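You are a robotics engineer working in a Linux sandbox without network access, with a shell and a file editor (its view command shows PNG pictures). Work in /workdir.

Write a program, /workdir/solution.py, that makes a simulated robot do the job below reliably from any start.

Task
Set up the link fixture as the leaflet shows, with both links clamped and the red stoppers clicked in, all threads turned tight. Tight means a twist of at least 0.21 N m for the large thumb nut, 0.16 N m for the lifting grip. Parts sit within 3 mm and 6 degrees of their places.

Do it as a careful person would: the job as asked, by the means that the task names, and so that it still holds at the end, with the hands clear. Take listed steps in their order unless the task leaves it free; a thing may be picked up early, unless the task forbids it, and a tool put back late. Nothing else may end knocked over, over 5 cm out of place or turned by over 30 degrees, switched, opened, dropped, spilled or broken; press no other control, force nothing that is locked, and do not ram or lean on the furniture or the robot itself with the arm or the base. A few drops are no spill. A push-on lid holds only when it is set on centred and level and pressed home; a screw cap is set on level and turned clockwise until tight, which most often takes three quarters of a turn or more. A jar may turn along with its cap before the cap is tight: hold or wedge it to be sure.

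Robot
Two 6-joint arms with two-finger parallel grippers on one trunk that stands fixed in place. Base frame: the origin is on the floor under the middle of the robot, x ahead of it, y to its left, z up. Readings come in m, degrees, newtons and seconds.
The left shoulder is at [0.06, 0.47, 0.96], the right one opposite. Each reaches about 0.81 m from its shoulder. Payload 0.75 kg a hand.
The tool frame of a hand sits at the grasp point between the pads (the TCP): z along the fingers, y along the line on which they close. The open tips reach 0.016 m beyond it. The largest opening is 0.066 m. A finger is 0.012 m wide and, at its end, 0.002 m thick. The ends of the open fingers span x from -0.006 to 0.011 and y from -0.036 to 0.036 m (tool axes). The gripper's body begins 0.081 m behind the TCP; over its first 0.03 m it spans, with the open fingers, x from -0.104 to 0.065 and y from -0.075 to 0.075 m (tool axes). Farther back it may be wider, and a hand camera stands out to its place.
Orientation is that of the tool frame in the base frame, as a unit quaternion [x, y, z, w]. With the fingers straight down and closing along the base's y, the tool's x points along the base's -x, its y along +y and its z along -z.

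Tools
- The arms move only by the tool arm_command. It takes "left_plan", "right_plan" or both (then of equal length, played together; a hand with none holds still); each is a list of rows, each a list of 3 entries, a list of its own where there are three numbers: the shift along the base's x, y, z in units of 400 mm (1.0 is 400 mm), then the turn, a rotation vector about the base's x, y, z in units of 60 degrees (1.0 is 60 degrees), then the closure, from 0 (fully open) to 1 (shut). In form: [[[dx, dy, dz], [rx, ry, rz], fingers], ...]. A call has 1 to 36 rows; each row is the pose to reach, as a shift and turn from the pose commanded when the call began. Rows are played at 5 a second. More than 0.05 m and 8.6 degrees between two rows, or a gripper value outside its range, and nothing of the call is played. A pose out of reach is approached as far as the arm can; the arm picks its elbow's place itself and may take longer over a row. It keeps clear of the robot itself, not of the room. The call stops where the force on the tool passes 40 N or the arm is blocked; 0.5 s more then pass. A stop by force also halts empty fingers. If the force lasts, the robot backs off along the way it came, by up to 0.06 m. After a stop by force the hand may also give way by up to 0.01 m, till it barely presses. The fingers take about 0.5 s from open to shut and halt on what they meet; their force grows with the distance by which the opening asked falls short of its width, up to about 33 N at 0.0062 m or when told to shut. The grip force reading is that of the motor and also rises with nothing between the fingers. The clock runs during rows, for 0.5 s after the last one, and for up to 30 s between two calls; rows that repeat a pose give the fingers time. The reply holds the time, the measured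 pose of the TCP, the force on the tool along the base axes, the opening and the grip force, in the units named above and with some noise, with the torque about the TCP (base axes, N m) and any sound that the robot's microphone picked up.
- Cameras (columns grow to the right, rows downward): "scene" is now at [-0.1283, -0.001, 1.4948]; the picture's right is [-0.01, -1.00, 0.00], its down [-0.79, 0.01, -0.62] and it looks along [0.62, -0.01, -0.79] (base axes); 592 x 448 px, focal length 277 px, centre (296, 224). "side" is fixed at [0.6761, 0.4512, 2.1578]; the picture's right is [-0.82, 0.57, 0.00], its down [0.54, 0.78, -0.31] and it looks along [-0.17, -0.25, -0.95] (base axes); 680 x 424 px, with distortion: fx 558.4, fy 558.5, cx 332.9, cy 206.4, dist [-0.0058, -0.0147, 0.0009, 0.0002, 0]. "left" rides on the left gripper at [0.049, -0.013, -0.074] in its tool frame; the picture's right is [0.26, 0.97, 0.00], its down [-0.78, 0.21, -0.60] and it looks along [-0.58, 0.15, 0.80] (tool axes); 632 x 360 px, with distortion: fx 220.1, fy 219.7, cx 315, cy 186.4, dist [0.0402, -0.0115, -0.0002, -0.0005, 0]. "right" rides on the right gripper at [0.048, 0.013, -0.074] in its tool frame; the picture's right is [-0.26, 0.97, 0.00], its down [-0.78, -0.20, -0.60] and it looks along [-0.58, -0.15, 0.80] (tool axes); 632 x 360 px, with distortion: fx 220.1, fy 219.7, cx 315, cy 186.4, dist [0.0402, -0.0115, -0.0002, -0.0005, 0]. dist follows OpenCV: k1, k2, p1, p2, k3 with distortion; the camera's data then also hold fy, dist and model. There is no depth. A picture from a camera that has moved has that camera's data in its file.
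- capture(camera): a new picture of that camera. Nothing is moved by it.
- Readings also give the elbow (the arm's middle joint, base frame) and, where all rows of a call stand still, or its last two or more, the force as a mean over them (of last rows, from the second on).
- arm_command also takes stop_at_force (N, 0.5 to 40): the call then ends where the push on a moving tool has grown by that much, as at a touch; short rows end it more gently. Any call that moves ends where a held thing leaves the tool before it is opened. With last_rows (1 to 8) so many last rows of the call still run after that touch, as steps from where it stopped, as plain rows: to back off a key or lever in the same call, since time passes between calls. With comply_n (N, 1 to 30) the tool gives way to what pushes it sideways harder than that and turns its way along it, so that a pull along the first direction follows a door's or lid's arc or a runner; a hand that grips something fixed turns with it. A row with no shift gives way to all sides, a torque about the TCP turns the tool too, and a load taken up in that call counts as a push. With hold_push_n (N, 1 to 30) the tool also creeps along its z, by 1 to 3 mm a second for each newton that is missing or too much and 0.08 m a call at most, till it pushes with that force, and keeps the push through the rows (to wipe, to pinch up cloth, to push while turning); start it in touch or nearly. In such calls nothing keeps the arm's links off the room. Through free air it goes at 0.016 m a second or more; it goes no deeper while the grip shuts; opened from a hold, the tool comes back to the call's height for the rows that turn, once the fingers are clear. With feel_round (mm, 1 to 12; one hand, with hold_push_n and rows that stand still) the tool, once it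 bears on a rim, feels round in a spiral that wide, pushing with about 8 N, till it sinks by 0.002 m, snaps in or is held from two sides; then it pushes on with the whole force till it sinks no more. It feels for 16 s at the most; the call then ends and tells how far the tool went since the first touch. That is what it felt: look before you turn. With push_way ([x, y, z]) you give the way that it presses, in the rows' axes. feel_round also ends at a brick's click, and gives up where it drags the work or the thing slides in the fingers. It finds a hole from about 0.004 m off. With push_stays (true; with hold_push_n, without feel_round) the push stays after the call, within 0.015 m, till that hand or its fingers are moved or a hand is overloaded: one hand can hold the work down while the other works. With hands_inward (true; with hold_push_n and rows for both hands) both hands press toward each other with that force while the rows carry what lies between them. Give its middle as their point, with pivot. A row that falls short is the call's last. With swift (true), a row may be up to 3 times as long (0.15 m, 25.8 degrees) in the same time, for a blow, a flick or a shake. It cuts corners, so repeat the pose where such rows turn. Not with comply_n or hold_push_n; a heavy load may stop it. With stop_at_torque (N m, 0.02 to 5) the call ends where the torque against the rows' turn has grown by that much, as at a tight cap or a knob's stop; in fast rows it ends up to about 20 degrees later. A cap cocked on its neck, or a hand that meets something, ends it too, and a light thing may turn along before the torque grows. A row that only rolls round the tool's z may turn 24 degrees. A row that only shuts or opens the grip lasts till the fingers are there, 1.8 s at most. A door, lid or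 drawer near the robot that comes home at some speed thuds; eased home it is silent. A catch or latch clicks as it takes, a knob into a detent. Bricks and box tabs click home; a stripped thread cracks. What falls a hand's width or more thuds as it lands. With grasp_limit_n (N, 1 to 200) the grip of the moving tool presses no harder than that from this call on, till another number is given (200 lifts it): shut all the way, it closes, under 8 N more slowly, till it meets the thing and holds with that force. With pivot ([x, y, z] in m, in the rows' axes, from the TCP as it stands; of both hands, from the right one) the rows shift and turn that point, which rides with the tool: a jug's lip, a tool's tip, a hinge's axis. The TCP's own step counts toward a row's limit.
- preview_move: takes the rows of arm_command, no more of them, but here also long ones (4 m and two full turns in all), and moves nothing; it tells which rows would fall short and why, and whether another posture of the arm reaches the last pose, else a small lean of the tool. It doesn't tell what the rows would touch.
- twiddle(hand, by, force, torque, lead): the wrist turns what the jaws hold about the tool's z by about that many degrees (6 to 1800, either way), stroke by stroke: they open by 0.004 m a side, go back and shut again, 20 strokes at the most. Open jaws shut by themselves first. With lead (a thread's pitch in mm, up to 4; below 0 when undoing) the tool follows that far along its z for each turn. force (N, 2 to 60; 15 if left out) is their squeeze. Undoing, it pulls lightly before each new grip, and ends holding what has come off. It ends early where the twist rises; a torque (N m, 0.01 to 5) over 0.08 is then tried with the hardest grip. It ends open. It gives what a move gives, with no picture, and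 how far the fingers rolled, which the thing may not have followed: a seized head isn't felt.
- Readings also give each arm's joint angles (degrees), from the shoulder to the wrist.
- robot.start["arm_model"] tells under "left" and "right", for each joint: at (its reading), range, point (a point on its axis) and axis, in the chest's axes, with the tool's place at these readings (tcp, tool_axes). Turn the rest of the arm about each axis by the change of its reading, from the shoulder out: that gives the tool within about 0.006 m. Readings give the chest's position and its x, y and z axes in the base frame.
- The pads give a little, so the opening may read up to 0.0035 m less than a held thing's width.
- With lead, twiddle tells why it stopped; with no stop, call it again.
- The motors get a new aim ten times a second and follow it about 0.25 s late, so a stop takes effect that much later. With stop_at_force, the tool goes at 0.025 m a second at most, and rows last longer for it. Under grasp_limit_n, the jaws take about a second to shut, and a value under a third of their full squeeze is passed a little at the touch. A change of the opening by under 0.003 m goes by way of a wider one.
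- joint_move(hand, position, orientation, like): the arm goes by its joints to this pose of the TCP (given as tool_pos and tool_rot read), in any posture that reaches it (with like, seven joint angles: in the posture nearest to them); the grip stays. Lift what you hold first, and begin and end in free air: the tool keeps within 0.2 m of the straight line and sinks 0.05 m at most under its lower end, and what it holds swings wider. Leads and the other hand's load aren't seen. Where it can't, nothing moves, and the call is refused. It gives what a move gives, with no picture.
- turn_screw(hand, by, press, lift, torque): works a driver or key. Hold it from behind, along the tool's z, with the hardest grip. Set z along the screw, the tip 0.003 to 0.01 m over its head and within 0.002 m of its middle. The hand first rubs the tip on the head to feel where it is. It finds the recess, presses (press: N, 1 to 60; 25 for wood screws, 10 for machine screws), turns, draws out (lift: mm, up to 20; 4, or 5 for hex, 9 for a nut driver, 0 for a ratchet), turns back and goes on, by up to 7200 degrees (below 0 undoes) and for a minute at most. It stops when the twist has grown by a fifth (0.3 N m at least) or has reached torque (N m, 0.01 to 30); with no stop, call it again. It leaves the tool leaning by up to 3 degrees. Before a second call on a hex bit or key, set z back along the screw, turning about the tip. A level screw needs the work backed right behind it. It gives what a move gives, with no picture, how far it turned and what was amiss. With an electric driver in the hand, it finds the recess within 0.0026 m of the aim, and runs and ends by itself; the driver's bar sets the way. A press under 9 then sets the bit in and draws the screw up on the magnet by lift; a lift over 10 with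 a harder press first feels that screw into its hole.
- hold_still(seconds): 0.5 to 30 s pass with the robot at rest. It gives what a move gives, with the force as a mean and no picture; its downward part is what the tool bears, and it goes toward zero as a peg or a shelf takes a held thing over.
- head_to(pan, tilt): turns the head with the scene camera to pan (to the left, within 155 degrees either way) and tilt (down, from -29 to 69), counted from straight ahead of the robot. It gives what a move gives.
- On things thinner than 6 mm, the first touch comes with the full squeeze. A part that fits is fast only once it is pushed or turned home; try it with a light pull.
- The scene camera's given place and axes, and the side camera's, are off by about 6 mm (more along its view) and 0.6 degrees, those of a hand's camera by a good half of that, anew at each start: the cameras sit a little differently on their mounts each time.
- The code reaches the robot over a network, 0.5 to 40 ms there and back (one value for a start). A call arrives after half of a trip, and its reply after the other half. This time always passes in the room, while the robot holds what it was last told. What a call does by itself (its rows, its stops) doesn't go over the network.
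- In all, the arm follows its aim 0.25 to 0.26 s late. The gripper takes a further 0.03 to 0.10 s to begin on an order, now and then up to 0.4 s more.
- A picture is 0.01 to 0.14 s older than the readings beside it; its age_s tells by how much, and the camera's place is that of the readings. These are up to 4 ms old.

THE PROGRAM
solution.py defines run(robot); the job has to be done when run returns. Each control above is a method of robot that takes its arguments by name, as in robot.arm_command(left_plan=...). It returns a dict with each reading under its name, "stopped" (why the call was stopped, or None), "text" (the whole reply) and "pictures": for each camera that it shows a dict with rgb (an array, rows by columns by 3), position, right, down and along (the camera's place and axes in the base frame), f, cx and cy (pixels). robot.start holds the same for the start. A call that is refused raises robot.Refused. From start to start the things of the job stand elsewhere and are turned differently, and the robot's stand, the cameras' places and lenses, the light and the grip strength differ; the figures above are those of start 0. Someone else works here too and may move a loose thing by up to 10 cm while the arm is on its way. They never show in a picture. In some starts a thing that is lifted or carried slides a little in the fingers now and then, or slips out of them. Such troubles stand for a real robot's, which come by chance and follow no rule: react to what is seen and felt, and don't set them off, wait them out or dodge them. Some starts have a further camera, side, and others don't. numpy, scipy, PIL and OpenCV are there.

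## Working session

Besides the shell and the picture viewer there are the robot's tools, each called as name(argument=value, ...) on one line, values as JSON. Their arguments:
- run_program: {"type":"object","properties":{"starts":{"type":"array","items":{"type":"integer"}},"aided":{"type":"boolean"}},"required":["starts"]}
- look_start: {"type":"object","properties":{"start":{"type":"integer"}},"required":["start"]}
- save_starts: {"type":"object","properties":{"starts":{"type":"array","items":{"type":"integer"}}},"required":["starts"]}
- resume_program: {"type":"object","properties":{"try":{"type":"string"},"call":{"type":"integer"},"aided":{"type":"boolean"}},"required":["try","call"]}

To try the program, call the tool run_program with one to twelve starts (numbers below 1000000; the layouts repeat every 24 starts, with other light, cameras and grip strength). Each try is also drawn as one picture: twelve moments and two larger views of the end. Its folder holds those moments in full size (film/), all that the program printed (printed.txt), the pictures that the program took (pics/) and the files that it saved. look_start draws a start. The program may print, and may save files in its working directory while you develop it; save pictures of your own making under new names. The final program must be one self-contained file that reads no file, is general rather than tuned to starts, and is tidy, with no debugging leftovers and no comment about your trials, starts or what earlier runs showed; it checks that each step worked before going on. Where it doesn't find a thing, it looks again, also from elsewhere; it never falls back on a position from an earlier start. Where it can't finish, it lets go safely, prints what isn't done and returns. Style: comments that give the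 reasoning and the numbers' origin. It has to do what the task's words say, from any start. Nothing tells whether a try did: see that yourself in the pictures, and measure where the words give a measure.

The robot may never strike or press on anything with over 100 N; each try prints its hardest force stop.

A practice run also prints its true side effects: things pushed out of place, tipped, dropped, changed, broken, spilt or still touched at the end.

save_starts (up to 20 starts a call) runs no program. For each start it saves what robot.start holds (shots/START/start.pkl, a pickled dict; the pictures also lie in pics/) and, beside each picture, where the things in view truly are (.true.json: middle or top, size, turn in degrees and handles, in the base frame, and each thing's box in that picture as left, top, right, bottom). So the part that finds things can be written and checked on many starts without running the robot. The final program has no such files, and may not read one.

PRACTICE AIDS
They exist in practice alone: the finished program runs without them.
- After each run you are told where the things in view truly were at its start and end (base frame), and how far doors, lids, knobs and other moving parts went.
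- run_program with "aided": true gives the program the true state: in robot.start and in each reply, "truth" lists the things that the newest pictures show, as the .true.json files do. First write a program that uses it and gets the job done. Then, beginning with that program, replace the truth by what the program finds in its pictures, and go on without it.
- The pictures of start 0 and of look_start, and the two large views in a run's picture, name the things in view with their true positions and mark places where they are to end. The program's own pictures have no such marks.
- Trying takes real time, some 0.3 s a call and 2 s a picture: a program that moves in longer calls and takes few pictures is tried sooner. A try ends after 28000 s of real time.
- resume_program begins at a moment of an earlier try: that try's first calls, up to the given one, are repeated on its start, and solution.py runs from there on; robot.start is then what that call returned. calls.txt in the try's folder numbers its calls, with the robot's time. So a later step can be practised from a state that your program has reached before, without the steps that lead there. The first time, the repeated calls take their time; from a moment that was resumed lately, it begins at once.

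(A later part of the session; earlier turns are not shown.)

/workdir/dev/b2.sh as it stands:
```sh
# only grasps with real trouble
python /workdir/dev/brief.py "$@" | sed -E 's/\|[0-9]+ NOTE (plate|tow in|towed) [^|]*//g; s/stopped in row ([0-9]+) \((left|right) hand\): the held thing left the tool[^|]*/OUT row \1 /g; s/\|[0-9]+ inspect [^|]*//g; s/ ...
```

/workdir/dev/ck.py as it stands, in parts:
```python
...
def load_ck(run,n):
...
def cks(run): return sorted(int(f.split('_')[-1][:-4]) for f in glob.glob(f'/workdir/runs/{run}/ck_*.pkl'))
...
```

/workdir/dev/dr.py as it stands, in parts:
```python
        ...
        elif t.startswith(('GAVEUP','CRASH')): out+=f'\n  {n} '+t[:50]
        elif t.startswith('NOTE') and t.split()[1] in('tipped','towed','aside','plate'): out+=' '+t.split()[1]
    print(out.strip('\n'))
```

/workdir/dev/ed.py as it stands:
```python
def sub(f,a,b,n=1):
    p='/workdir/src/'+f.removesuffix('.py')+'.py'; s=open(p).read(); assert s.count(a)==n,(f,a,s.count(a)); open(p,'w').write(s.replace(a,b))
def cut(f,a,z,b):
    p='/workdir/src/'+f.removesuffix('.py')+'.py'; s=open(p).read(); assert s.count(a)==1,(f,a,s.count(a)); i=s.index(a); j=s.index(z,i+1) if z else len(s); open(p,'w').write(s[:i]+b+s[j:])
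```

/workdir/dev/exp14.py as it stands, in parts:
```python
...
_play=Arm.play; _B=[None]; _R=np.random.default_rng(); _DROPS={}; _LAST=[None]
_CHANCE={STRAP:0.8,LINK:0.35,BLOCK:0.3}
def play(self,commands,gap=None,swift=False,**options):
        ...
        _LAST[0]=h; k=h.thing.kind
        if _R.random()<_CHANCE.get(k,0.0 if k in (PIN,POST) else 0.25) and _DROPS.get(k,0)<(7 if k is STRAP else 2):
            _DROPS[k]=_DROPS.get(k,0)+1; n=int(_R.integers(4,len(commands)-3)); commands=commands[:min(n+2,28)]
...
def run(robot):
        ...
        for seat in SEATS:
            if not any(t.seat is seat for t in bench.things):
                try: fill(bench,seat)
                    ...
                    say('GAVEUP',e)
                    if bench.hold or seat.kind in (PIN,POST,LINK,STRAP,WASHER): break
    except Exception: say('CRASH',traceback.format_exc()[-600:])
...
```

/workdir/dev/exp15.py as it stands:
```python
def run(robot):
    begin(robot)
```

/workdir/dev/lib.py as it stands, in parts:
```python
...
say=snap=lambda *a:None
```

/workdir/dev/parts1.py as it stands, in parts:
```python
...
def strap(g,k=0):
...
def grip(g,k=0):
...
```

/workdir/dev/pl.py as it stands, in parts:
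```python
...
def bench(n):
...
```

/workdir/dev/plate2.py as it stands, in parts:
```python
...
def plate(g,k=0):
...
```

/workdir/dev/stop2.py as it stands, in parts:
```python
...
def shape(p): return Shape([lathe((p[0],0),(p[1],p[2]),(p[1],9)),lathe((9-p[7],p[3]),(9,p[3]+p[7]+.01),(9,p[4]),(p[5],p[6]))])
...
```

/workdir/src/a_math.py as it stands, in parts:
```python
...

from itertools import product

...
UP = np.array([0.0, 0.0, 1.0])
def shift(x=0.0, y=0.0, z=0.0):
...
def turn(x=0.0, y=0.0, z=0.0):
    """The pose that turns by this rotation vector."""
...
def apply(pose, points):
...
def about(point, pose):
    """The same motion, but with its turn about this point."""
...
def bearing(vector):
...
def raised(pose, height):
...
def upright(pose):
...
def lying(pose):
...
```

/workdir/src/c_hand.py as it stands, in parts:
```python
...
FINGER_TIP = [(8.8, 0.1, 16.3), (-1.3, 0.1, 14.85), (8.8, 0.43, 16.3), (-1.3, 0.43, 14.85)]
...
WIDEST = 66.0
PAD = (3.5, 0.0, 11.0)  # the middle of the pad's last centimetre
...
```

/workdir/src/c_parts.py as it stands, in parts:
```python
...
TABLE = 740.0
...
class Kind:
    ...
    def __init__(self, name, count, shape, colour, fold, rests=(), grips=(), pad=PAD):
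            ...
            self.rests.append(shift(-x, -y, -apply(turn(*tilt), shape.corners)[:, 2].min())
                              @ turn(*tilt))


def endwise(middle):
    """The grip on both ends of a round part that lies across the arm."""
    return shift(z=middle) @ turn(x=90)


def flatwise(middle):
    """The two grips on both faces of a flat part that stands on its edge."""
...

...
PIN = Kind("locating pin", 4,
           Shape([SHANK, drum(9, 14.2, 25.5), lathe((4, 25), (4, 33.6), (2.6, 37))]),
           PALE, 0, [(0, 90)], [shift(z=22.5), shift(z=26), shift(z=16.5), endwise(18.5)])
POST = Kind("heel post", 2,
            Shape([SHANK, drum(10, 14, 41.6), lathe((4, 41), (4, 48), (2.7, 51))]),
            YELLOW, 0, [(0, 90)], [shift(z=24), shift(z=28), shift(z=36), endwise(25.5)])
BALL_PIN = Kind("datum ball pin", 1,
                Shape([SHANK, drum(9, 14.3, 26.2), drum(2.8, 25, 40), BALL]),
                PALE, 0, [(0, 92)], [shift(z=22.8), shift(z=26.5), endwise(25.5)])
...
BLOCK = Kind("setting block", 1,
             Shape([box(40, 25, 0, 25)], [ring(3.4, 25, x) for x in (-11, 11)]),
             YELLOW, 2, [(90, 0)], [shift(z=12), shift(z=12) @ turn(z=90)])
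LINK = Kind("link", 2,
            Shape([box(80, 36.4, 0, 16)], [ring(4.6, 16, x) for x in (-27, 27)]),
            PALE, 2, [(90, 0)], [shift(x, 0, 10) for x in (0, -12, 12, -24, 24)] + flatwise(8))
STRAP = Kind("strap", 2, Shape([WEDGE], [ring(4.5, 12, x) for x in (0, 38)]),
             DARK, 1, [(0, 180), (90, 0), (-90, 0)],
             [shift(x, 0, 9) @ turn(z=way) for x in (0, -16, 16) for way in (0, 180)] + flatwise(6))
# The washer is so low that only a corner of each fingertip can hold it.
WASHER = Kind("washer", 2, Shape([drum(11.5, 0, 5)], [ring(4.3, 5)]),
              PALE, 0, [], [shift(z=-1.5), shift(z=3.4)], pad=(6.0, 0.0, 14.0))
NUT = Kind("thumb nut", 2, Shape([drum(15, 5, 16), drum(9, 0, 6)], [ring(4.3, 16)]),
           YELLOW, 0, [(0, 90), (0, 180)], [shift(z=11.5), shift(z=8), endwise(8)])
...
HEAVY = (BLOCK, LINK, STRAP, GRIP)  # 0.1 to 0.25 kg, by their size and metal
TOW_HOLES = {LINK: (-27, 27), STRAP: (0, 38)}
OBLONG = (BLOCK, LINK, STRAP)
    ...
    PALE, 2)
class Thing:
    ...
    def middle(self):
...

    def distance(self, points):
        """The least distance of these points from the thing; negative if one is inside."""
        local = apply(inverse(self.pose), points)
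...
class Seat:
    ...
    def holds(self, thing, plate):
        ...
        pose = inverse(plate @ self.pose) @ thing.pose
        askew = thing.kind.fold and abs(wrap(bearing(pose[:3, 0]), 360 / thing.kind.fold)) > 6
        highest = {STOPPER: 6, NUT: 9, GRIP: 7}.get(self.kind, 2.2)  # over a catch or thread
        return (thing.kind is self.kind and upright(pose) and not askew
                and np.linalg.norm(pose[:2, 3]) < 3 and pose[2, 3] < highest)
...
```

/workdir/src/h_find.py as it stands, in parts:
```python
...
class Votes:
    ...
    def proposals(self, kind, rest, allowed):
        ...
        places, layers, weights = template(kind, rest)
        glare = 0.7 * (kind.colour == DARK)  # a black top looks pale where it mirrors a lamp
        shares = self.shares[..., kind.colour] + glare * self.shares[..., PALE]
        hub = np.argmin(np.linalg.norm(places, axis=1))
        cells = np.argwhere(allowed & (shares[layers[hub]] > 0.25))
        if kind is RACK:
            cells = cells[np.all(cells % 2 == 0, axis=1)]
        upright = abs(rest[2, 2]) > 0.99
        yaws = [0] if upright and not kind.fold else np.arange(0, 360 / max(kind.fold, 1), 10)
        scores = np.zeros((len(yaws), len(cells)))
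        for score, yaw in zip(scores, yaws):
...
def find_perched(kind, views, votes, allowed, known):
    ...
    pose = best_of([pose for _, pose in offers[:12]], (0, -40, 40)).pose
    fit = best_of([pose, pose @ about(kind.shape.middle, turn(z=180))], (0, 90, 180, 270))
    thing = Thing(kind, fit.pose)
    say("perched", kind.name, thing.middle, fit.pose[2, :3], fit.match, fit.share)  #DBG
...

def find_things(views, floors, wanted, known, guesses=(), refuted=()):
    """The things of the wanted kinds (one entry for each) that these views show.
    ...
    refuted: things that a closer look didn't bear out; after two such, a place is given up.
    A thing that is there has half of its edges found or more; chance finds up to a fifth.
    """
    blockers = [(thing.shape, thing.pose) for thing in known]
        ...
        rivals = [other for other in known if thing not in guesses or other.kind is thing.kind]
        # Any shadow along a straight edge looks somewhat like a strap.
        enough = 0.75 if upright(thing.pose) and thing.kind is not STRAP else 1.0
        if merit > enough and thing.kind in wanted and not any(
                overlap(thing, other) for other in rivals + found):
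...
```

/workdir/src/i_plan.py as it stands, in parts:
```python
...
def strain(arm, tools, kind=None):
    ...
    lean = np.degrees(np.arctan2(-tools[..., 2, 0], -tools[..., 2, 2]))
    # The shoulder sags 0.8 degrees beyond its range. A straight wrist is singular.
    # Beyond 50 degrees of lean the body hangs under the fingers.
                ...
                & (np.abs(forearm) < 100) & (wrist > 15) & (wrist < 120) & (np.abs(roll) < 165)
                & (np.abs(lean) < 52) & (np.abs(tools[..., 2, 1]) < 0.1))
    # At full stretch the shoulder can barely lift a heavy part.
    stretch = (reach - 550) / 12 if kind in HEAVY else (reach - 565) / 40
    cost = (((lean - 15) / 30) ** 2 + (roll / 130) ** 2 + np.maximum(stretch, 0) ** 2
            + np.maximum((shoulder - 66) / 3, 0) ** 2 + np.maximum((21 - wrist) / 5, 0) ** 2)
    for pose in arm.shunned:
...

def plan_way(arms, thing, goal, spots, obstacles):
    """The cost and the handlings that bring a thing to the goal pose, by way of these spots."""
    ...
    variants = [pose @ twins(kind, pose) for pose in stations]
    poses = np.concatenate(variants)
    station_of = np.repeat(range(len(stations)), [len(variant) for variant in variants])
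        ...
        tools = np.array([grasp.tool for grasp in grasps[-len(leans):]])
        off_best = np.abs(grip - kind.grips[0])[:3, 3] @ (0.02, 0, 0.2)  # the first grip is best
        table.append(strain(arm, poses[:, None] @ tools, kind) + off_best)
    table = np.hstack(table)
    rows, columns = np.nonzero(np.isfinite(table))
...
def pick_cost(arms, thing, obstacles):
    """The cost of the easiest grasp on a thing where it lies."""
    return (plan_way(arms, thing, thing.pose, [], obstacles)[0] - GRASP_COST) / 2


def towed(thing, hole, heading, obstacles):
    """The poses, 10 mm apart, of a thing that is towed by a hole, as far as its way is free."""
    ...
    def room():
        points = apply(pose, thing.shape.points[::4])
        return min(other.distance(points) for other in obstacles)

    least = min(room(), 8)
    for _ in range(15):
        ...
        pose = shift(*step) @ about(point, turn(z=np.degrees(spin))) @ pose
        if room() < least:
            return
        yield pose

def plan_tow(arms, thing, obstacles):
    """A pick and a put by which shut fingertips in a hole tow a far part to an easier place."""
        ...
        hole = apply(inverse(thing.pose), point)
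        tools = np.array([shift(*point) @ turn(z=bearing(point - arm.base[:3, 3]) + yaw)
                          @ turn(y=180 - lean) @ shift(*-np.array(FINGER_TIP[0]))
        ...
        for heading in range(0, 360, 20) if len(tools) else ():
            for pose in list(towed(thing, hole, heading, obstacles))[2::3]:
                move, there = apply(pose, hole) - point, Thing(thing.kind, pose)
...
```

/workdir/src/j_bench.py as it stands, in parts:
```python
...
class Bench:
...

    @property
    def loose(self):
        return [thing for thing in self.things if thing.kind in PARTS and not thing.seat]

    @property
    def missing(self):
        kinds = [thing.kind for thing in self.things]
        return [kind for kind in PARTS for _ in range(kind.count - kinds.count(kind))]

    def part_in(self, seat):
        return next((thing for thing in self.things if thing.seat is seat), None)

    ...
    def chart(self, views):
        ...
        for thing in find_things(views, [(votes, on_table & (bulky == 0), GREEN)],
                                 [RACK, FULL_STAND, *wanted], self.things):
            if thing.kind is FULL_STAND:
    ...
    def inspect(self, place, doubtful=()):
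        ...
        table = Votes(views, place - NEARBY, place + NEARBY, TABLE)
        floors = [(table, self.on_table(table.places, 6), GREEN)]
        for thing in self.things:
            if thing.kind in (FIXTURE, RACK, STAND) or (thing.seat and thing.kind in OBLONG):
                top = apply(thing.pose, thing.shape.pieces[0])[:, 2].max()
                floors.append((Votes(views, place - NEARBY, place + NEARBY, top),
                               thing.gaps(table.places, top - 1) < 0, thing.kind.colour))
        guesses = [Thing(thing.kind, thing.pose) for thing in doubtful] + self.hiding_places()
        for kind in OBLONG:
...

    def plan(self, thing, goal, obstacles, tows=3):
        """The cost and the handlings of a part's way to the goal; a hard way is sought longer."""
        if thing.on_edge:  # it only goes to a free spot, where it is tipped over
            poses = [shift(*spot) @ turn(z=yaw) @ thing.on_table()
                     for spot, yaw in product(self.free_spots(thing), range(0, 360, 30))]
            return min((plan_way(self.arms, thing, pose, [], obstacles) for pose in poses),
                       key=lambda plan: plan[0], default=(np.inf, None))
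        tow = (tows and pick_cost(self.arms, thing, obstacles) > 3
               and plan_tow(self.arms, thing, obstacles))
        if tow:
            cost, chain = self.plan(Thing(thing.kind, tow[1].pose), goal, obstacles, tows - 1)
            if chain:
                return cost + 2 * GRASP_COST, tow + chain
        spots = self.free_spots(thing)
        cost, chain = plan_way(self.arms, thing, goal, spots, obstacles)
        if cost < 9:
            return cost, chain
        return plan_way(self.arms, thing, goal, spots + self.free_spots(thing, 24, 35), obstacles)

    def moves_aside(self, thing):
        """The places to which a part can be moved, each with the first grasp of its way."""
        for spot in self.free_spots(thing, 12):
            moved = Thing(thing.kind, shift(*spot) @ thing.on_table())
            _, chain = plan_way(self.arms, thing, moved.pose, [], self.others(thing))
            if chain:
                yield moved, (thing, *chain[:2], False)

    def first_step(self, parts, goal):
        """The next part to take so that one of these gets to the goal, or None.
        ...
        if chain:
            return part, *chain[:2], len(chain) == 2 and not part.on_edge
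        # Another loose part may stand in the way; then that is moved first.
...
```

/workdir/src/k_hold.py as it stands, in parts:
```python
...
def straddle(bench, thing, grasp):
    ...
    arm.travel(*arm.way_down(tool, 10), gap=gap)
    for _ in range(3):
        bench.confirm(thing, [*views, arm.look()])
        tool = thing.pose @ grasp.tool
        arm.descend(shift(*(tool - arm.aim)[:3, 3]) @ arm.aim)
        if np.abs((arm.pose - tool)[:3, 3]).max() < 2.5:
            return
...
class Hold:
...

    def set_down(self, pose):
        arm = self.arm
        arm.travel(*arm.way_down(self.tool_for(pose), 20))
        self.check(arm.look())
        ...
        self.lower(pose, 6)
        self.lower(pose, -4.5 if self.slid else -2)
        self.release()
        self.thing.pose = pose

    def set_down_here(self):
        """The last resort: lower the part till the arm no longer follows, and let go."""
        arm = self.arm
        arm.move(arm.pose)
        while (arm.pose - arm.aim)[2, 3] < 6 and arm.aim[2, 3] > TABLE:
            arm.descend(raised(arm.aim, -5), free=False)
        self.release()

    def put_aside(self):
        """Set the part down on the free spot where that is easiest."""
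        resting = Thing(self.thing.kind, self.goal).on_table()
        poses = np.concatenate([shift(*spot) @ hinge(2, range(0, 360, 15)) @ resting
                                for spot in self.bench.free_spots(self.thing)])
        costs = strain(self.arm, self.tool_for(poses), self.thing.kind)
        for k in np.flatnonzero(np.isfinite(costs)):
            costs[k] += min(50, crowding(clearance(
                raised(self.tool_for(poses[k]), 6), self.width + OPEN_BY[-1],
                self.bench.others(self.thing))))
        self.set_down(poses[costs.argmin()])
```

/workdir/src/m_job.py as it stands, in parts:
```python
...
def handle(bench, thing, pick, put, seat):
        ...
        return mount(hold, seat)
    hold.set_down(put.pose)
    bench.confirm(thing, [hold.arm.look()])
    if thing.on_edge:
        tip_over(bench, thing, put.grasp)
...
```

View /workdir/pics/a.png

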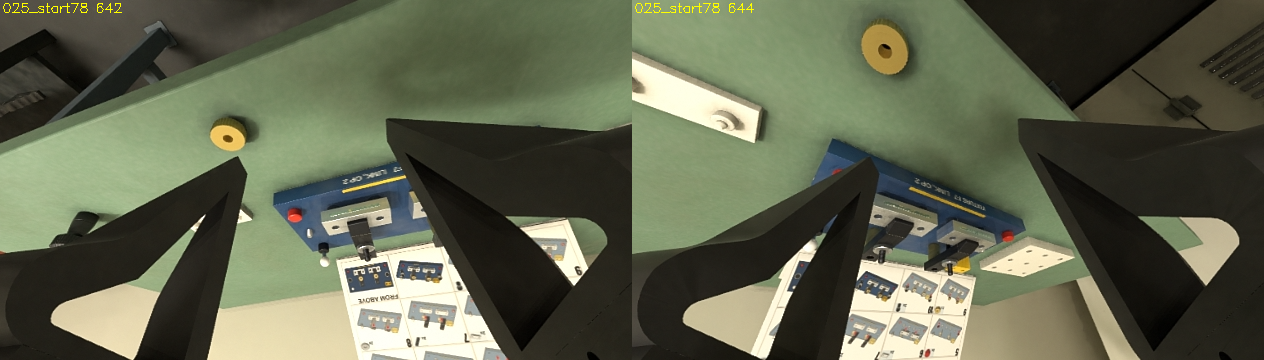

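```bash
cd /workdir; python - <<'E'
import sys; sys.path.insert(0,'/workdir/dev')
from ed import *
# block on its end, nut tow
sub('c_parts','YELLOW, 2, [(90, 0)], [shift(z=12)','YELLOW, 2, [(90, 0), (0, 90)], [shift(z=12)')
sub('c_parts','TOW_HOLES = {LINK: (-27, 27), STRAP: (0, 38)}','TOW_HOLES = {LINK: (-27, 27), STRAP: (0, 38), NUT: (0,)}')
cut('c_parts','''    @property
    def on_edge(self):''','''    def distance(self, points):
        """The least''','''    @property
    def upset(self):
        """Whether it is a long flat part on its edge or its back: no one grasp can right that."""
        return self.kind in (LINK, STRAP) and self.pose[2, 2] < 0.5

    @property
    def rest(self):
        """The nearest of the ways in which it can lie still."""
        return max(self.kind.rests, key=lambda rest: rest[2, :3] @ self.pose[2, :3])

''')
# finder
sub('h_find','''        glare = 0.7 * (kind.colour == DARK)  # a black top looks pale where it mirrors a lamp
        shares = self.shares[..., kind.colour] + glare * self.shares[..., PALE]
''','''        shares = self.shares[..., kind.colour]
        if kind.colour == DARK:  # a black top looks pale where it mirrors a lamp
            shares = shares + 0.7 * self.shares[..., PALE]
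        elif kind is BALL_PIN and lying(rest):  # then its black collar shows
            shares = shares + self.shares[..., DARK]
''')
sub('h_find','''        upright = abs(rest[2, 2]) > 0.99
        yaws = [0] if upright and not kind.fold else np.arange(0, 360 / max(kind.fold, 1), 10)
''','''        yaws = kind.yaws(rest, 10)
''')
sub('c_parts','''                              @ turn(*tilt))
''','''                              @ turn(*tilt))

    def yaws(self, rest, stride):
        """The headings, a stride apart, in which it looks different when it rests like this."""
        if not self.fold and abs(rest[2, 2]) > 0.95:
            return [0]
        return np.arange(0, 360 / max(self.fold, 1), stride)
''')
sub('h_find','def find_things(views, floors, wanted, known, guesses=(), refuted=()):','def find_things(views, floors, wanted, known, guesses=(), refuted=(), enough=0.95):')
sub('h_find','''        # Any shadow along a straight edge looks somewhat like a strap.
        enough = 0.75 if upright(thing.pose) and thing.kind is not STRAP else 1.0
''','')
sub('h_find','''    A thing that is there has half of its edges found or more; chance finds up to a fifth.
''','''    enough: the least merit. That is the template's score plus the share of the edges found:
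    from close by 1 to 1.9 for a thing that is there, and up to 0.9 by chance.
''')
sub('j_bench','[RACK, FULL_STAND, *wanted], self.things):','[RACK, FULL_STAND, *wanted], self.things, enough=0.75):')
sub('j_bench','''        floors = [(table, self.on_table(table.places, 6), GREEN)]
''','''        floors = [(table, self.on_table(table.places, 6), GREEN)]
        if WASHER in self.missing:  # its stand may have been moved with it
            others = [thing for thing in self.things if thing.kind is not STAND]
            for stand in find_things(views, floors, [STAND], others):
                say("NOTE stand", stand.middle, stand.merit)  #DBG
                self.things = others + [stand]
''')
# planner
sub('i_plan','''                & (np.abs(lean) < 52) & (np.abs(tools[..., 2, 1]) < 0.1))''','''                & (np.abs(lean) < 52) & (cant < 0.4))''')
sub('i_plan','''    # The shoulder sags 0.8''','''    cant = np.abs(tools[..., 2, 1])  # one finger over the other, for a part that lies aslant
    # The shoulder sags 0.8''')
sub('i_plan','''    cost = (((lean - 15) / 30) ** 2 + (roll / 130) ** 2 + np.maximum(stretch, 0) ** 2
''','''    cost = (((lean - 15) / 30) ** 2 + (roll / 130) ** 2 + np.maximum(stretch, 0) ** 2 + 8 * cant
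''')
cut('i_plan','def plan_way(','    poses = np.concatenate(variants)','''def resting_poses(kind, rests, spots):
    return [shift(*spot, TABLE) @ turn(z=yaw) @ rest
            for rest in rests for yaw in kind.yaws(rest, 20) for spot in spots]


def plan_way(arms, thing, goals, spots, obstacles):
    """The cost and the handlings that bring a thing to one of these poses, by these spots."""
    kind = thing.kind
    rests = kind.rests[:1] if upright(thing.pose) else kind.rests
    stations = [[thing.pose], goals, *([pose] for pose in resting_poses(kind, rests, spots))]
    variants = [np.concatenate([pose @ twins(kind, pose) for pose in poses]) for poses in stations]
''')
sub('i_plan','plan_way(arms, thing, thing.pose, [], obstacles)','plan_way(arms, thing, [thing.pose], [], obstacles)')
sub('i_plan','def towed(thing, hole, heading, obstacles):','def towed(thing, hole, heading, obstacles, on_table):')
sub('i_plan','''        points = apply(pose, thing.shape.points[::4])
        return min(other.distance(points) for other in obstacles)

    least = min(room(), 8)''','''        points = apply(raised(pose, 4), thing.shape.points[::4])  # off what it slides on
        return min(other.distance(points) for other in obstacles)

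    least = min(room() - 0.3, 8)''')
sub('i_plan','''        if room() < least:
''','''        if room() < least or not on_table(apply(pose, thing.shape.middle)[:2], 50):
''')
cut('i_plan','def plan_tow(','        tools = np.array([shift(*point)','''def plan_tow(arms, thing, obstacles, on_table):
    """A pick and a put by which shut fingertips in a hole tow a part to an easier place."""
    if thing.kind not in TOW_HOLES or abs(thing.pose[2, 2]) < 0.9:
        return None
    choices = []
    for x, arm in product(TOW_HOLES[thing.kind], arms):
        hole = x, 0, thing.shape.corners[:, 2].max() * (thing.pose[2, 2] > 0)
        point = apply(thing.pose, hole)
''')
sub('i_plan','towed(thing, hole, heading, obstacles))','towed(thing, hole, heading, obstacles, on_table))')
cut('j_bench','    def plan(self, thing','    def first_step(','''    def plan(self, thing, goal, obstacles, tows=3):
        """The cost and the handlings of a part's way to the goal; a hard way is sought longer."""
        hard = pick_cost(self.arms, thing, obstacles) > (3 if thing.kind in HEAVY else 20)
        tow = tows and hard and plan_tow(self.arms, thing, obstacles, self.on_table)
        if tow:
            cost, chain = self.plan(Thing(thing.kind, tow[1].pose), goal, obstacles, tows - 1)
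            if chain:
                return cost + 2 * GRASP_COST, tow + chain
        goals, spots = [goal], self.free_spots(thing)
        if thing.upset:  # it first goes to a free spot, where it is tipped over
            goals = resting_poses(thing.kind, [thing.rest] if lying(thing.pose) else ON_END, spots)
        cost, chain = plan_way(self.arms, thing, goals, spots, obstacles)
        if cost < 9:
            return cost, chain
        return plan_way(self.arms, thing, goals, spots + self.free_spots(thing, 24, 35), obstacles)

    def moves_aside(self, thing):
        """The places to which a part can be moved, each with the first grasp of its way."""
        for spot in self.free_spots(thing, 12):
            goals = resting_poses(thing.kind, [thing.rest], [spot])
            _, chain = plan_way(self.arms, thing, goals, [], self.others(thing))
            if chain:
                yield Thing(thing.kind, chain[-1].pose), (thing, *chain[:2], False)

''')
sub('j_bench','len(chain) == 2 and not part.on_edge','len(chain) == 2 and not part.upset')
sub('c_parts','''# The washer is so low''','''ON_END = [about((x, 0, 0), turn(y=90 * np.sign(x))) for x in (49.8, -52.3)]  # the strap, upended
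# The washer is so low''')
sub('c_parts','''        return self.kind in (LINK, STRAP) and self.pose[2, 2] < 0.5''','''        return self.kind in (LINK, STRAP) and not upright(self.rest)''')
sub('h_find','''    fit = best_of([pose, pose @ about(kind.shape.middle, turn(z=180))], (0, 90, 180, 270))''','''    fit = best_of([pose, pose @ about(kind.shape.middle, turn(z=180))],
                  (0, 90, -90, 180) if kind is STRAP else (0,))''')
# hands
sub('k_hold','''    for _ in range(3):
        bench.confirm(thing, [*views, arm.look()])''','''    for tolerance in (2.5, 3, 5):  # the fingertips may bear on what the part lies on
        bench.confirm(thing, [*views, arm.look()])''')
sub('k_hold','.max() < 2.5:','.max() < tolerance:')
sub('k_hold','''    def set_down(self, pose):
        arm = self.arm
''','''    def touch_down(self, pose):
        arm = self.arm
''')
sub('k_hold','''        self.lower(pose, -4.5 if self.slid else -2)
        self.release()
        self.thing.pose = pose
''','''        self.lower(pose, -4.5 if self.slid else -2)

    def set_down(self, pose):
        self.touch_down(pose)
        self.release()
        self.thing.pose = pose

    def lay_flat(self, pose):
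        """Stand a strap on its end, and swing it down on its underside; it pivots in the pads."""
        self.touch_down(pose)
        tool, others = self.arm.pose, self.bench.others(self.thing)
        foot, pad = (*pose[:2, 3], TABLE), apply(tool, PAD)
        axis = np.cross(pose[:3, 2], UP)
        arc = [shift(*apply(about(foot, turn(*angle * axis)), pad) - pad) @ tool
               for angle in range(5, 80, 5)]
        # From 25 degrees on it would go the rest of the way by itself.
        free = takewhile(lambda tool: clearance(tool, WIDEST, others) > 5, arc[5:])
        self.arm.follow([*arc[:5], *free], push=4)
        say("NOTE laid", (self.arm.pose - self.arm.aim)[:3, 3], self.arm.force, self.arm.gap)  #DBG
        self.release()
        self.bench.inspect(self.thing.middle[:2], [self.thing])
''')
sub('k_hold','''        resting = Thing(self.thing.kind, self.goal).on_table()
        poses = np.concatenate([shift(*spot) @ hinge(2, range(0, 360, 15)) @ resting
                                for spot in self.bench.free_spots(self.thing)])''','''        rest = Thing(self.thing.kind, self.goal).rest
        poses = np.concatenate([shift(*spot, TABLE) @ hinge(2, range(0, 360, 15)) @ rest
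                                for spot in self.bench.free_spots(self.thing)])''')
sub('a_math','from itertools import product','from itertools import product, takewhile')
sub('m_job','''    hold.set_down(put.pose)
    bench.confirm(thing, [hold.arm.look()])
    if thing.on_edge:''','''    if thing.kind is STRAP and abs(put.pose[2, 0]) > 0.9:
        return hold.lay_flat(put.pose)
    hold.set_down(put.pose)
    bench.confirm(thing, [hold.arm.look()])
    if thing.upset:''')
E
grep -n "on_edge\|\.on_table()" src/*.py; cat > dev/pl2.py <<'E'
from ck import *
import time,lib
np.set_printoptions(precision=1,suppress=True); lib.say=lambda *a: print('  ',*a)
for a in sys.argv[1:]:
    run,n,k=a.split(':'); b=load_ck(run,int(n) if n else cks(run)[-1]); t=time.time(); print(a)
    for arm in b.arms: arm.shunned=[]
    seat=[s for s in SEATS if k in s.kind.name and not b.part_in(s)][0]
    try: r=b.next_grasp(seat); print('   put',r[2].pose[:3,3],r[2].pose[2,:3],r[3],'%.0fs'%(time.time()-t))
    except Trouble as e: print('  ',e,'%.0fs'%(time.time()-t))
E
cd dev; export OMP_NUM_THREADS=1; python pl2.py 025_start77::strap 025_start70::link 025_start69::nut 025_start69::grip 025_start71:338:ball 025_start80:431:strap
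```

```text
Still running in the background as job /tmp/bash_jobs.1000/6135fee21b64 (pid 13554).
```

```bash
cat /tmp/bash_jobs.1000/6135fee21b64/stdout /tmp/bash_jobs.1000/6135fee21b64/stderr; which py-spy; pkill -INT -f pl2.py; sleep 2; cat /tmp/bash_jobs.1000/6135fee21b64/stdout; tail -30 /tmp/bash_jobs.1000/6135fee21b64/stderr | grep -v "\^\^" | cut -c1-140
```

```text
025_start77::strap
   == strap inf [] [ 454.1 -225.9  746.1]
   no strap was within reach 544s
025_start70::link
   == link 5.639731429480372 [('left', 20.0)] [543.7 183.5 763.8]
   put [513.7  68.3 775. ] [0. 0. 1.] True 1s
025_start69::nut
   == lifting grip inf [] [510.2  47.  775.9]
   NOTE early False
   == thumb nut 8.015096975351415 [('right', 'tow'), ('left', 25.0)] [542.7  39.8 770.4]
   NOTE early True
   put [572.6  39.8 762.4] [-0.  0.  1.] False 40s
025_start69::grip
  File "/workdir/src/j_bench.py", line 329, in next_grasp
    step = self.first_step([part], shift(*spot, TABLE) @ part.kind.rests[0])
  File "/workdir/src/j_bench.py", line 297, in first_step
    _, chain, part = min(((*self.plan(part, goal, self.others(part)), part) for part in parts),
                         key=lambda plan: plan[0])
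  File "/workdir/src/j_bench.py", line 297, in <genexpr>
    _, chain, part = min(((*self.plan(part, goal, self.others(part)), part) for part in parts),
  File "/workdir/src/j_bench.py", line 279, in plan
    cost, chain = plan_way(self.arms, thing, goals, spots, obstacles)
  File "/workdir/src/i_plan.py", line 118, in plan_way
    table.append(strain(arm, poses[:, None] @ tools, kind) + off_best)
  File "/workdir/src/i_plan.py", line 30, in strain
    reach = np.maximum(arm.reach_to(tools), arm.reach_to(raised(tools, HOVER)))
  File "/workdir/src/f_arm.py", line 215, in reach_to
    bend = np.radians(self.joints_to(poses)[..., 2] - ELBOW_KINK)
  File "/workdir/src/f_arm.py", line 83, in joints_to
    return bent - self.bend(bent - self.errors[:6], self.errors)
  File "/workdir/src/f_arm.py", line 72, in bend
    flex[..., 2] = errors[7] * np.sin(np.radians(joints[..., [1, 2, 4]].sum(-1)))
KeyboardInterrupt
which: no py-spy in (/usr/local/sbin:/usr/local/bin:/usr/sbin:/usr/bin:/sbin:/bin)
```

```bash
cd /workdir/dev; export OMP_NUM_THREADS=1; cat > /tmp/d.py <<'E'
import sys; sys.path.insert(0,'/workdir/dev')
from ck import *
import time
b=load_ck('025_start77',755)
for a in b.arms: a.shunned=[]
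for th in [t for t in b.loose if t.kind is STRAP]:
    print(th.middle,th.upset,th.bottom,pick_cost(b.arms,th,b.others(th)))
    spots=b.free_spots(th); G=np.array(resting_poses(STRAP,ON_END,spots))
    for arm in b.arms:
      for gi in (0,1):
        g=STRAP.grips[gi]
        print(arm.side,gi,'pick',[(l,round(clearance(th.pose@Grasp(arm,STRAP,g,l).tool,30,b.others(th)))) for l in range(-180,180,10) if np.isfinite(strain(arm,th.pose@Grasp(arm,STRAP,g,l).tool))],'put',[l for l in range(-180,180,10) if np.isfinite(strain(arm,G@Grasp(arm,STRAP,g,l).tool)).any()] if gi==0 and arm.side=='right' else '')
E
timeout 200 python /tmp/d.py
```

```text
[ 454.07 -225.85  746.12] True 740.0 inf
left 0 pick [] put 
left 1 pick [] put 
right 0 pick [(-180, -1), (-170, -1), (-160, -1), (-150, -1), (-140, -1), (140, -1), (150, -1), (160, -1), (170, -1)] put [-140, -130, -120, -110, -100, -90, -80, -70, -60, -50, -40, 40, 50, 60, 70, 80, 90, 100, 110, 120, 130, 140]
right 1 pick [(-180, -1), (-170, -1), (-160, -1), (-150, -1), (-140, -1), (140, -1), (150, -1), (160, -1), (170, -1)] put 
[ 620.87 -164.29  746.14] True 740.0110834927302 inf
left 0 pick [] put 
left 1 pick [] put 
right 0 pick [(150, -1)] put [-140, -130, -120, -110, -100, -90, -80, -70, -60, -50, -40, 40, 50, 60, 70, 80, 90, 100, 110, 120, 130, 140]
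right 1 pick [(-170, -1), (-160, -1), (-150, -1)] put 
```

```bash
cd /workdir; python - <<'E'
import sys; sys.path.insert(0,'/workdir/dev')
from ed import *
sub('c_parts','''             [shift(x, 0, 9) @ turn(z=way) for x in (0, -16, 16) for way in (0, 180)] + flatwise(6))''','''             [shift(x, 0, z) @ turn(z=way) for x, z in ((0, 9), (-16, 9), (16, 9), (0, 3))
              for way in (0, 180)] + flatwise(6))''')
sub('i_plan','''                & (np.abs(lean) < 52) & (cant < 0.4))''','''                & (np.abs(lean) < 52) & (cant < 0.4)
                & (tools[..., 2, :] @ (*FINGER_TIP[0], 1) > TABLE - 0.5))''')
sub('j_bench','''        hard = pick_cost(self.arms, thing, obstacles) > (3 if thing.kind in HEAVY else 20)
        tow = tows and hard and plan_tow(self.arms, thing, obstacles, self.on_table)
''','''        hardship = pick_cost(self.arms, thing, obstacles)
        tow = (tows and hardship > (3 if thing.kind in HEAVY else 20)
               and plan_tow(self.arms, thing, obstacles, self.on_table))
''')
sub('j_bench','''        goals, spots = [goal], self.free_spots(thing)
''','''        if hardship == np.inf:
            return np.inf, None
        goals, spots = [goal], self.free_spots(thing)
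''')
E
cd dev; export OMP_NUM_THREADS=1; (timeout 250 python -u pl2.py 025_start77::strap 025_start80:431:strap 025_start67:990:strap > /tmp/o1 2>&1 &) ; timeout 250 python -u pl2.py 025_start71:338:ball 025_start69::grip; sleep 20; cat /tmp/o1
```

```text
025_start71:338:ball
   == datum ball pin inf [] [682.9  92.6 749. ]
   NOTE early False
   == datum ball pin inf [] [682.9  92.6 749. ]
   no datum ball pin was within reach 1s
025_start69::grip
   == lifting grip inf [] [510.2  47.  775.9]
   NOTE early False
   == thumb nut 8.015096975351415 [('right', 'tow'), ('left', 25.0)] [542.7  39.8 770.4]
   NOTE early True
   put [572.6  39.8 762.4] [-0.  0.  1.] False 31s
025_start77::strap
   == strap 10.072622053871697 [('right', 140.0)] [ 454.1 -225.9  746.1]
   put [418.6 129.  789.8] [-1.  0.  0.] False 45s
025_start80:431:strap
```

```bash
cd /workdir; python - <<'E'
import sys; sys.path.insert(0,'/workdir/dev')
from ed import *
sub('c_parts','''def flatwise(''','''def askew(middle):
    """The two grips of last resort on a round part that lies neither along the arm nor across."""
    return [shift(z=middle) @ turn(x=angle) for angle in (-25, 25)]


def flatwise(''')
sub('c_parts','''           PALE, 0, [(0, 90)], [shift(z=22.5), shift(z=26), shift(z=16.5), endwise(18.5)])''','''           PALE, 0, [(0, 90)],
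           [shift(z=22.5), shift(z=26), shift(z=16.5), endwise(18.5), *askew(20)])''')
sub('c_parts','''            YELLOW, 0, [(0, 90)], [shift(z=24), shift(z=28), shift(z=36), endwise(25.5)])''','''            YELLOW, 0, [(0, 90)],
            [shift(z=24), shift(z=28), shift(z=36), endwise(25.5), *askew(28)])''')
sub('c_parts','''        askew = thing.kind.fold''','''        turned = thing.kind.fold''')
sub('c_parts','and not askew','and not turned')
sub('i_plan','''        off_best = np.abs(grip - kind.grips[0])[:3, 3] @ (0.02, 0, 0.2)  # the first grip is best
''','''        off_best = np.abs(grip - kind.grips[0])[:3, 3] @ (0.02, 0, 0.2)  # the first grip is best
        off_best += 20 * abs(grip[2, 1] * grip[2, 2])  # and one that is askew is worst
''')
E
cd dev; export OMP_NUM_THREADS=1; cat > /tmp/d.py <<'E'
import sys; sys.path.insert(0,'/workdir/dev')
from ck import *
import time
np.set_printoptions(precision=1,suppress=True)
b=load_ck('025_start80',431)
for a in b.arms: a.shunned=[]
print(b.plate.middle,b.table_edge[:,0,0].min())
for th in [t for t in b.loose if t.kind is STRAP]:
    t=time.time(); c=pick_cost(b.arms,th,b.others(th)); print(th.middle,bearing(th.pose[:3,0]),c,time.time()-t)
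    if c>3:
        t=time.time(); tw=plan_tow(b.arms,th,b.others(th),b.on_table); print(tw and (tw[1].pose[:3,3],bearing(tw[1].pose[:3,0]),pick_cost(b.arms,Thing(STRAP,tw[1].pose),b.others(th))),time.time()-t)
E
timeout 500 python -u /tmp/d.py; grep -E "tow|==" ../runs/025_start80/say.txt | awk '$1>=431 && $1<=450' | cut -c1-150
```

```text
[554.7 222.3 783. ] 319.0
[ 612.7 -110.2  746.3] 43.47659599449999 0.493032809281583 0.03133583068847656
[456.1 189.8 745.7] -87.56112739453212 inf 1.1302952766418457
(array([381.2, 318.5, 739.7]), np.float64(-90.16279464195006), np.float64(0.5145339282827892)) 15.451395034790039
431 764s == strap 7.94 [('left', 'tow'), ('left', 10.0)] [456.1 189.8 746.4]
437 801s NOTE tow in [.94 -.64 -2.6] [-.30 .10 5.7]
438 807s NOTE towed [-141.3 51.0] [2.8 .39 -4.2] [1.6 -2.2 .90] [315.3 239.9] -87.54 -91.82
445 823s == strap 8.64 [('right', 30.0), ('left', 35.0)] [612.7 -110.2 746.3]
```

```bash
cd /workdir/dev; export OMP_NUM_THREADS=1; cat /tmp/o1 | tail -6; (timeout 400 python -u pl.py 0 1 2 3 4 5 6 7 > /tmp/o2 2>&1 &); timeout -s INT 200 python -u pl2.py 025_start80:431:strap 025_start67:990:strap 2>&1 | grep -v "\^\^" | cut -c1-130 | tail -12; cut -c1-200 /tmp/o2
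```

```text
025_start80:431:strap
   == strap 8.196341388102237 [('left', 'tow'), ('left', 10.0)] [456.1 189.8 746.4]
   put [381.2 318.5 740.4] [-0.  0.  1.] False 17s
025_start67:990:strap
   == strap 4.45522420076772 [('right', -170.0)] [ 332.6 -195.3  752.3]
   put [ 479.1 -323.9  752. ] [0. 1. 0.] False 2s
025_start80:431:strap
   == strap 8.196341388102237 [('left', 'tow'), ('left', 10.0)] [456.1 189.8 746.4]
   put [381.2 318.5 740.4] [-0.  0.  1.] False 16s
025_start67:990:strap
   == strap 4.455224200767722 [('right', -170.0)] [ 332.6 -195.3  752.3]
   put [ 479.1 -323.9  752. ] [0. 1. 0.] False 2s
0 [550.   9.] 0: link 730,348 l0T 0.0+0.0 > link 627,451 l20 0.5+0.5; 
```

```bash
cd /workdir; python - <<'E'
s=open('dev/exp14.py').read()
s=s.replace("_CHANCE={STRAP:0.8,LINK:0.35,BLOCK:0.3}","_CHANCE={STRAP:0.6,PIN:0.4,POST:0.5}").replace("0.0 if k in (PIN,POST) else 0.25","0").replace("7 if k is STRAP","4 if k is STRAP")
s=s.replace("if _R.random()<","if not (k is STRAP and abs(h.goal[2,2])<0.5) and _R.random()<")
s=s.replace("""            if not any(t.seat is seat""","""            if seat.kind is NUT: break
            if seat is SEATS[12]:
                t=[t for t in bench.loose if t.kind is STRAP][0]; t.pose=t.pose@about(t.shape.middle,turn(x=180)); say('DROP relabel',t.middle,0.0)
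            if seat.kind not in (BALL_PIN,BLOCK) and not any(t.seat is seat""")
s=s.replace("(PIN,POST,LINK,STRAP,WASHER): break","(LINK,STRAP,WASHER): break")
open('dev/exp15.py','w').write(s)
E
sed -i "s/'tipped','towed'/'tipped','laid','stand','towed'/" dev/dr.py; sleep 200; cut -c1-250 /tmp/o2; python build.py exp15
```

```text
0 [550.   9.] 0: link 730,348 l0T 0.0+0.0 > link 627,451 l20 0.5+0.5; (19s)
1 [548.  14.] 0: strap 679,-224 r0T 0.0+0.0 > strap 565,-320 r40 1.7+1.8; strap 749,-404 r0T 0.0+0.0 > strap 599,-404 r10 0.7+0.2 > strap 390,-80 l30 0.4+0.7; (31s)
2 [496.  69.] 0: strap 606,-153 r0T 0.0+0.0 > strap 521,-184 r10 0.4+0.2 > strap 340,20 l15 0.1+0.1; (18s)
3 [550.  81.] 0: (8s)
4 [498.  17.] 0: strap 718,-286 r0T 0.0+0.0 > strap 577,-337 r10 0.6+0.1 > strap 350,-60 l20 0.2+0.2; (16s)
5 [551.  10.] 0: (6s)
6 [561.  25.] 0: g pin 565,209 l100 0.3+0.3 > g pin 450,360 l50 3.4+2.1; l pin 684,104 l45 1.3+1.8 > block 441,-273 r15 0.0+0.0 > block 430,-90 l35 0.8+0.6; (25s)
7 [548. 118.] 0: strap 720,-285 r0T 0.0+0.0 > strap 605,-353 r10 0.1+0.5 > strap 390,-110 l35 0.6+1.0; strap 620,-62 r0T 0.0+0.0 > strap 605,-88 r35 1.6+1.1 > strap 390,80 l15 0.4+0.1; (19s)
2374 lines
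```

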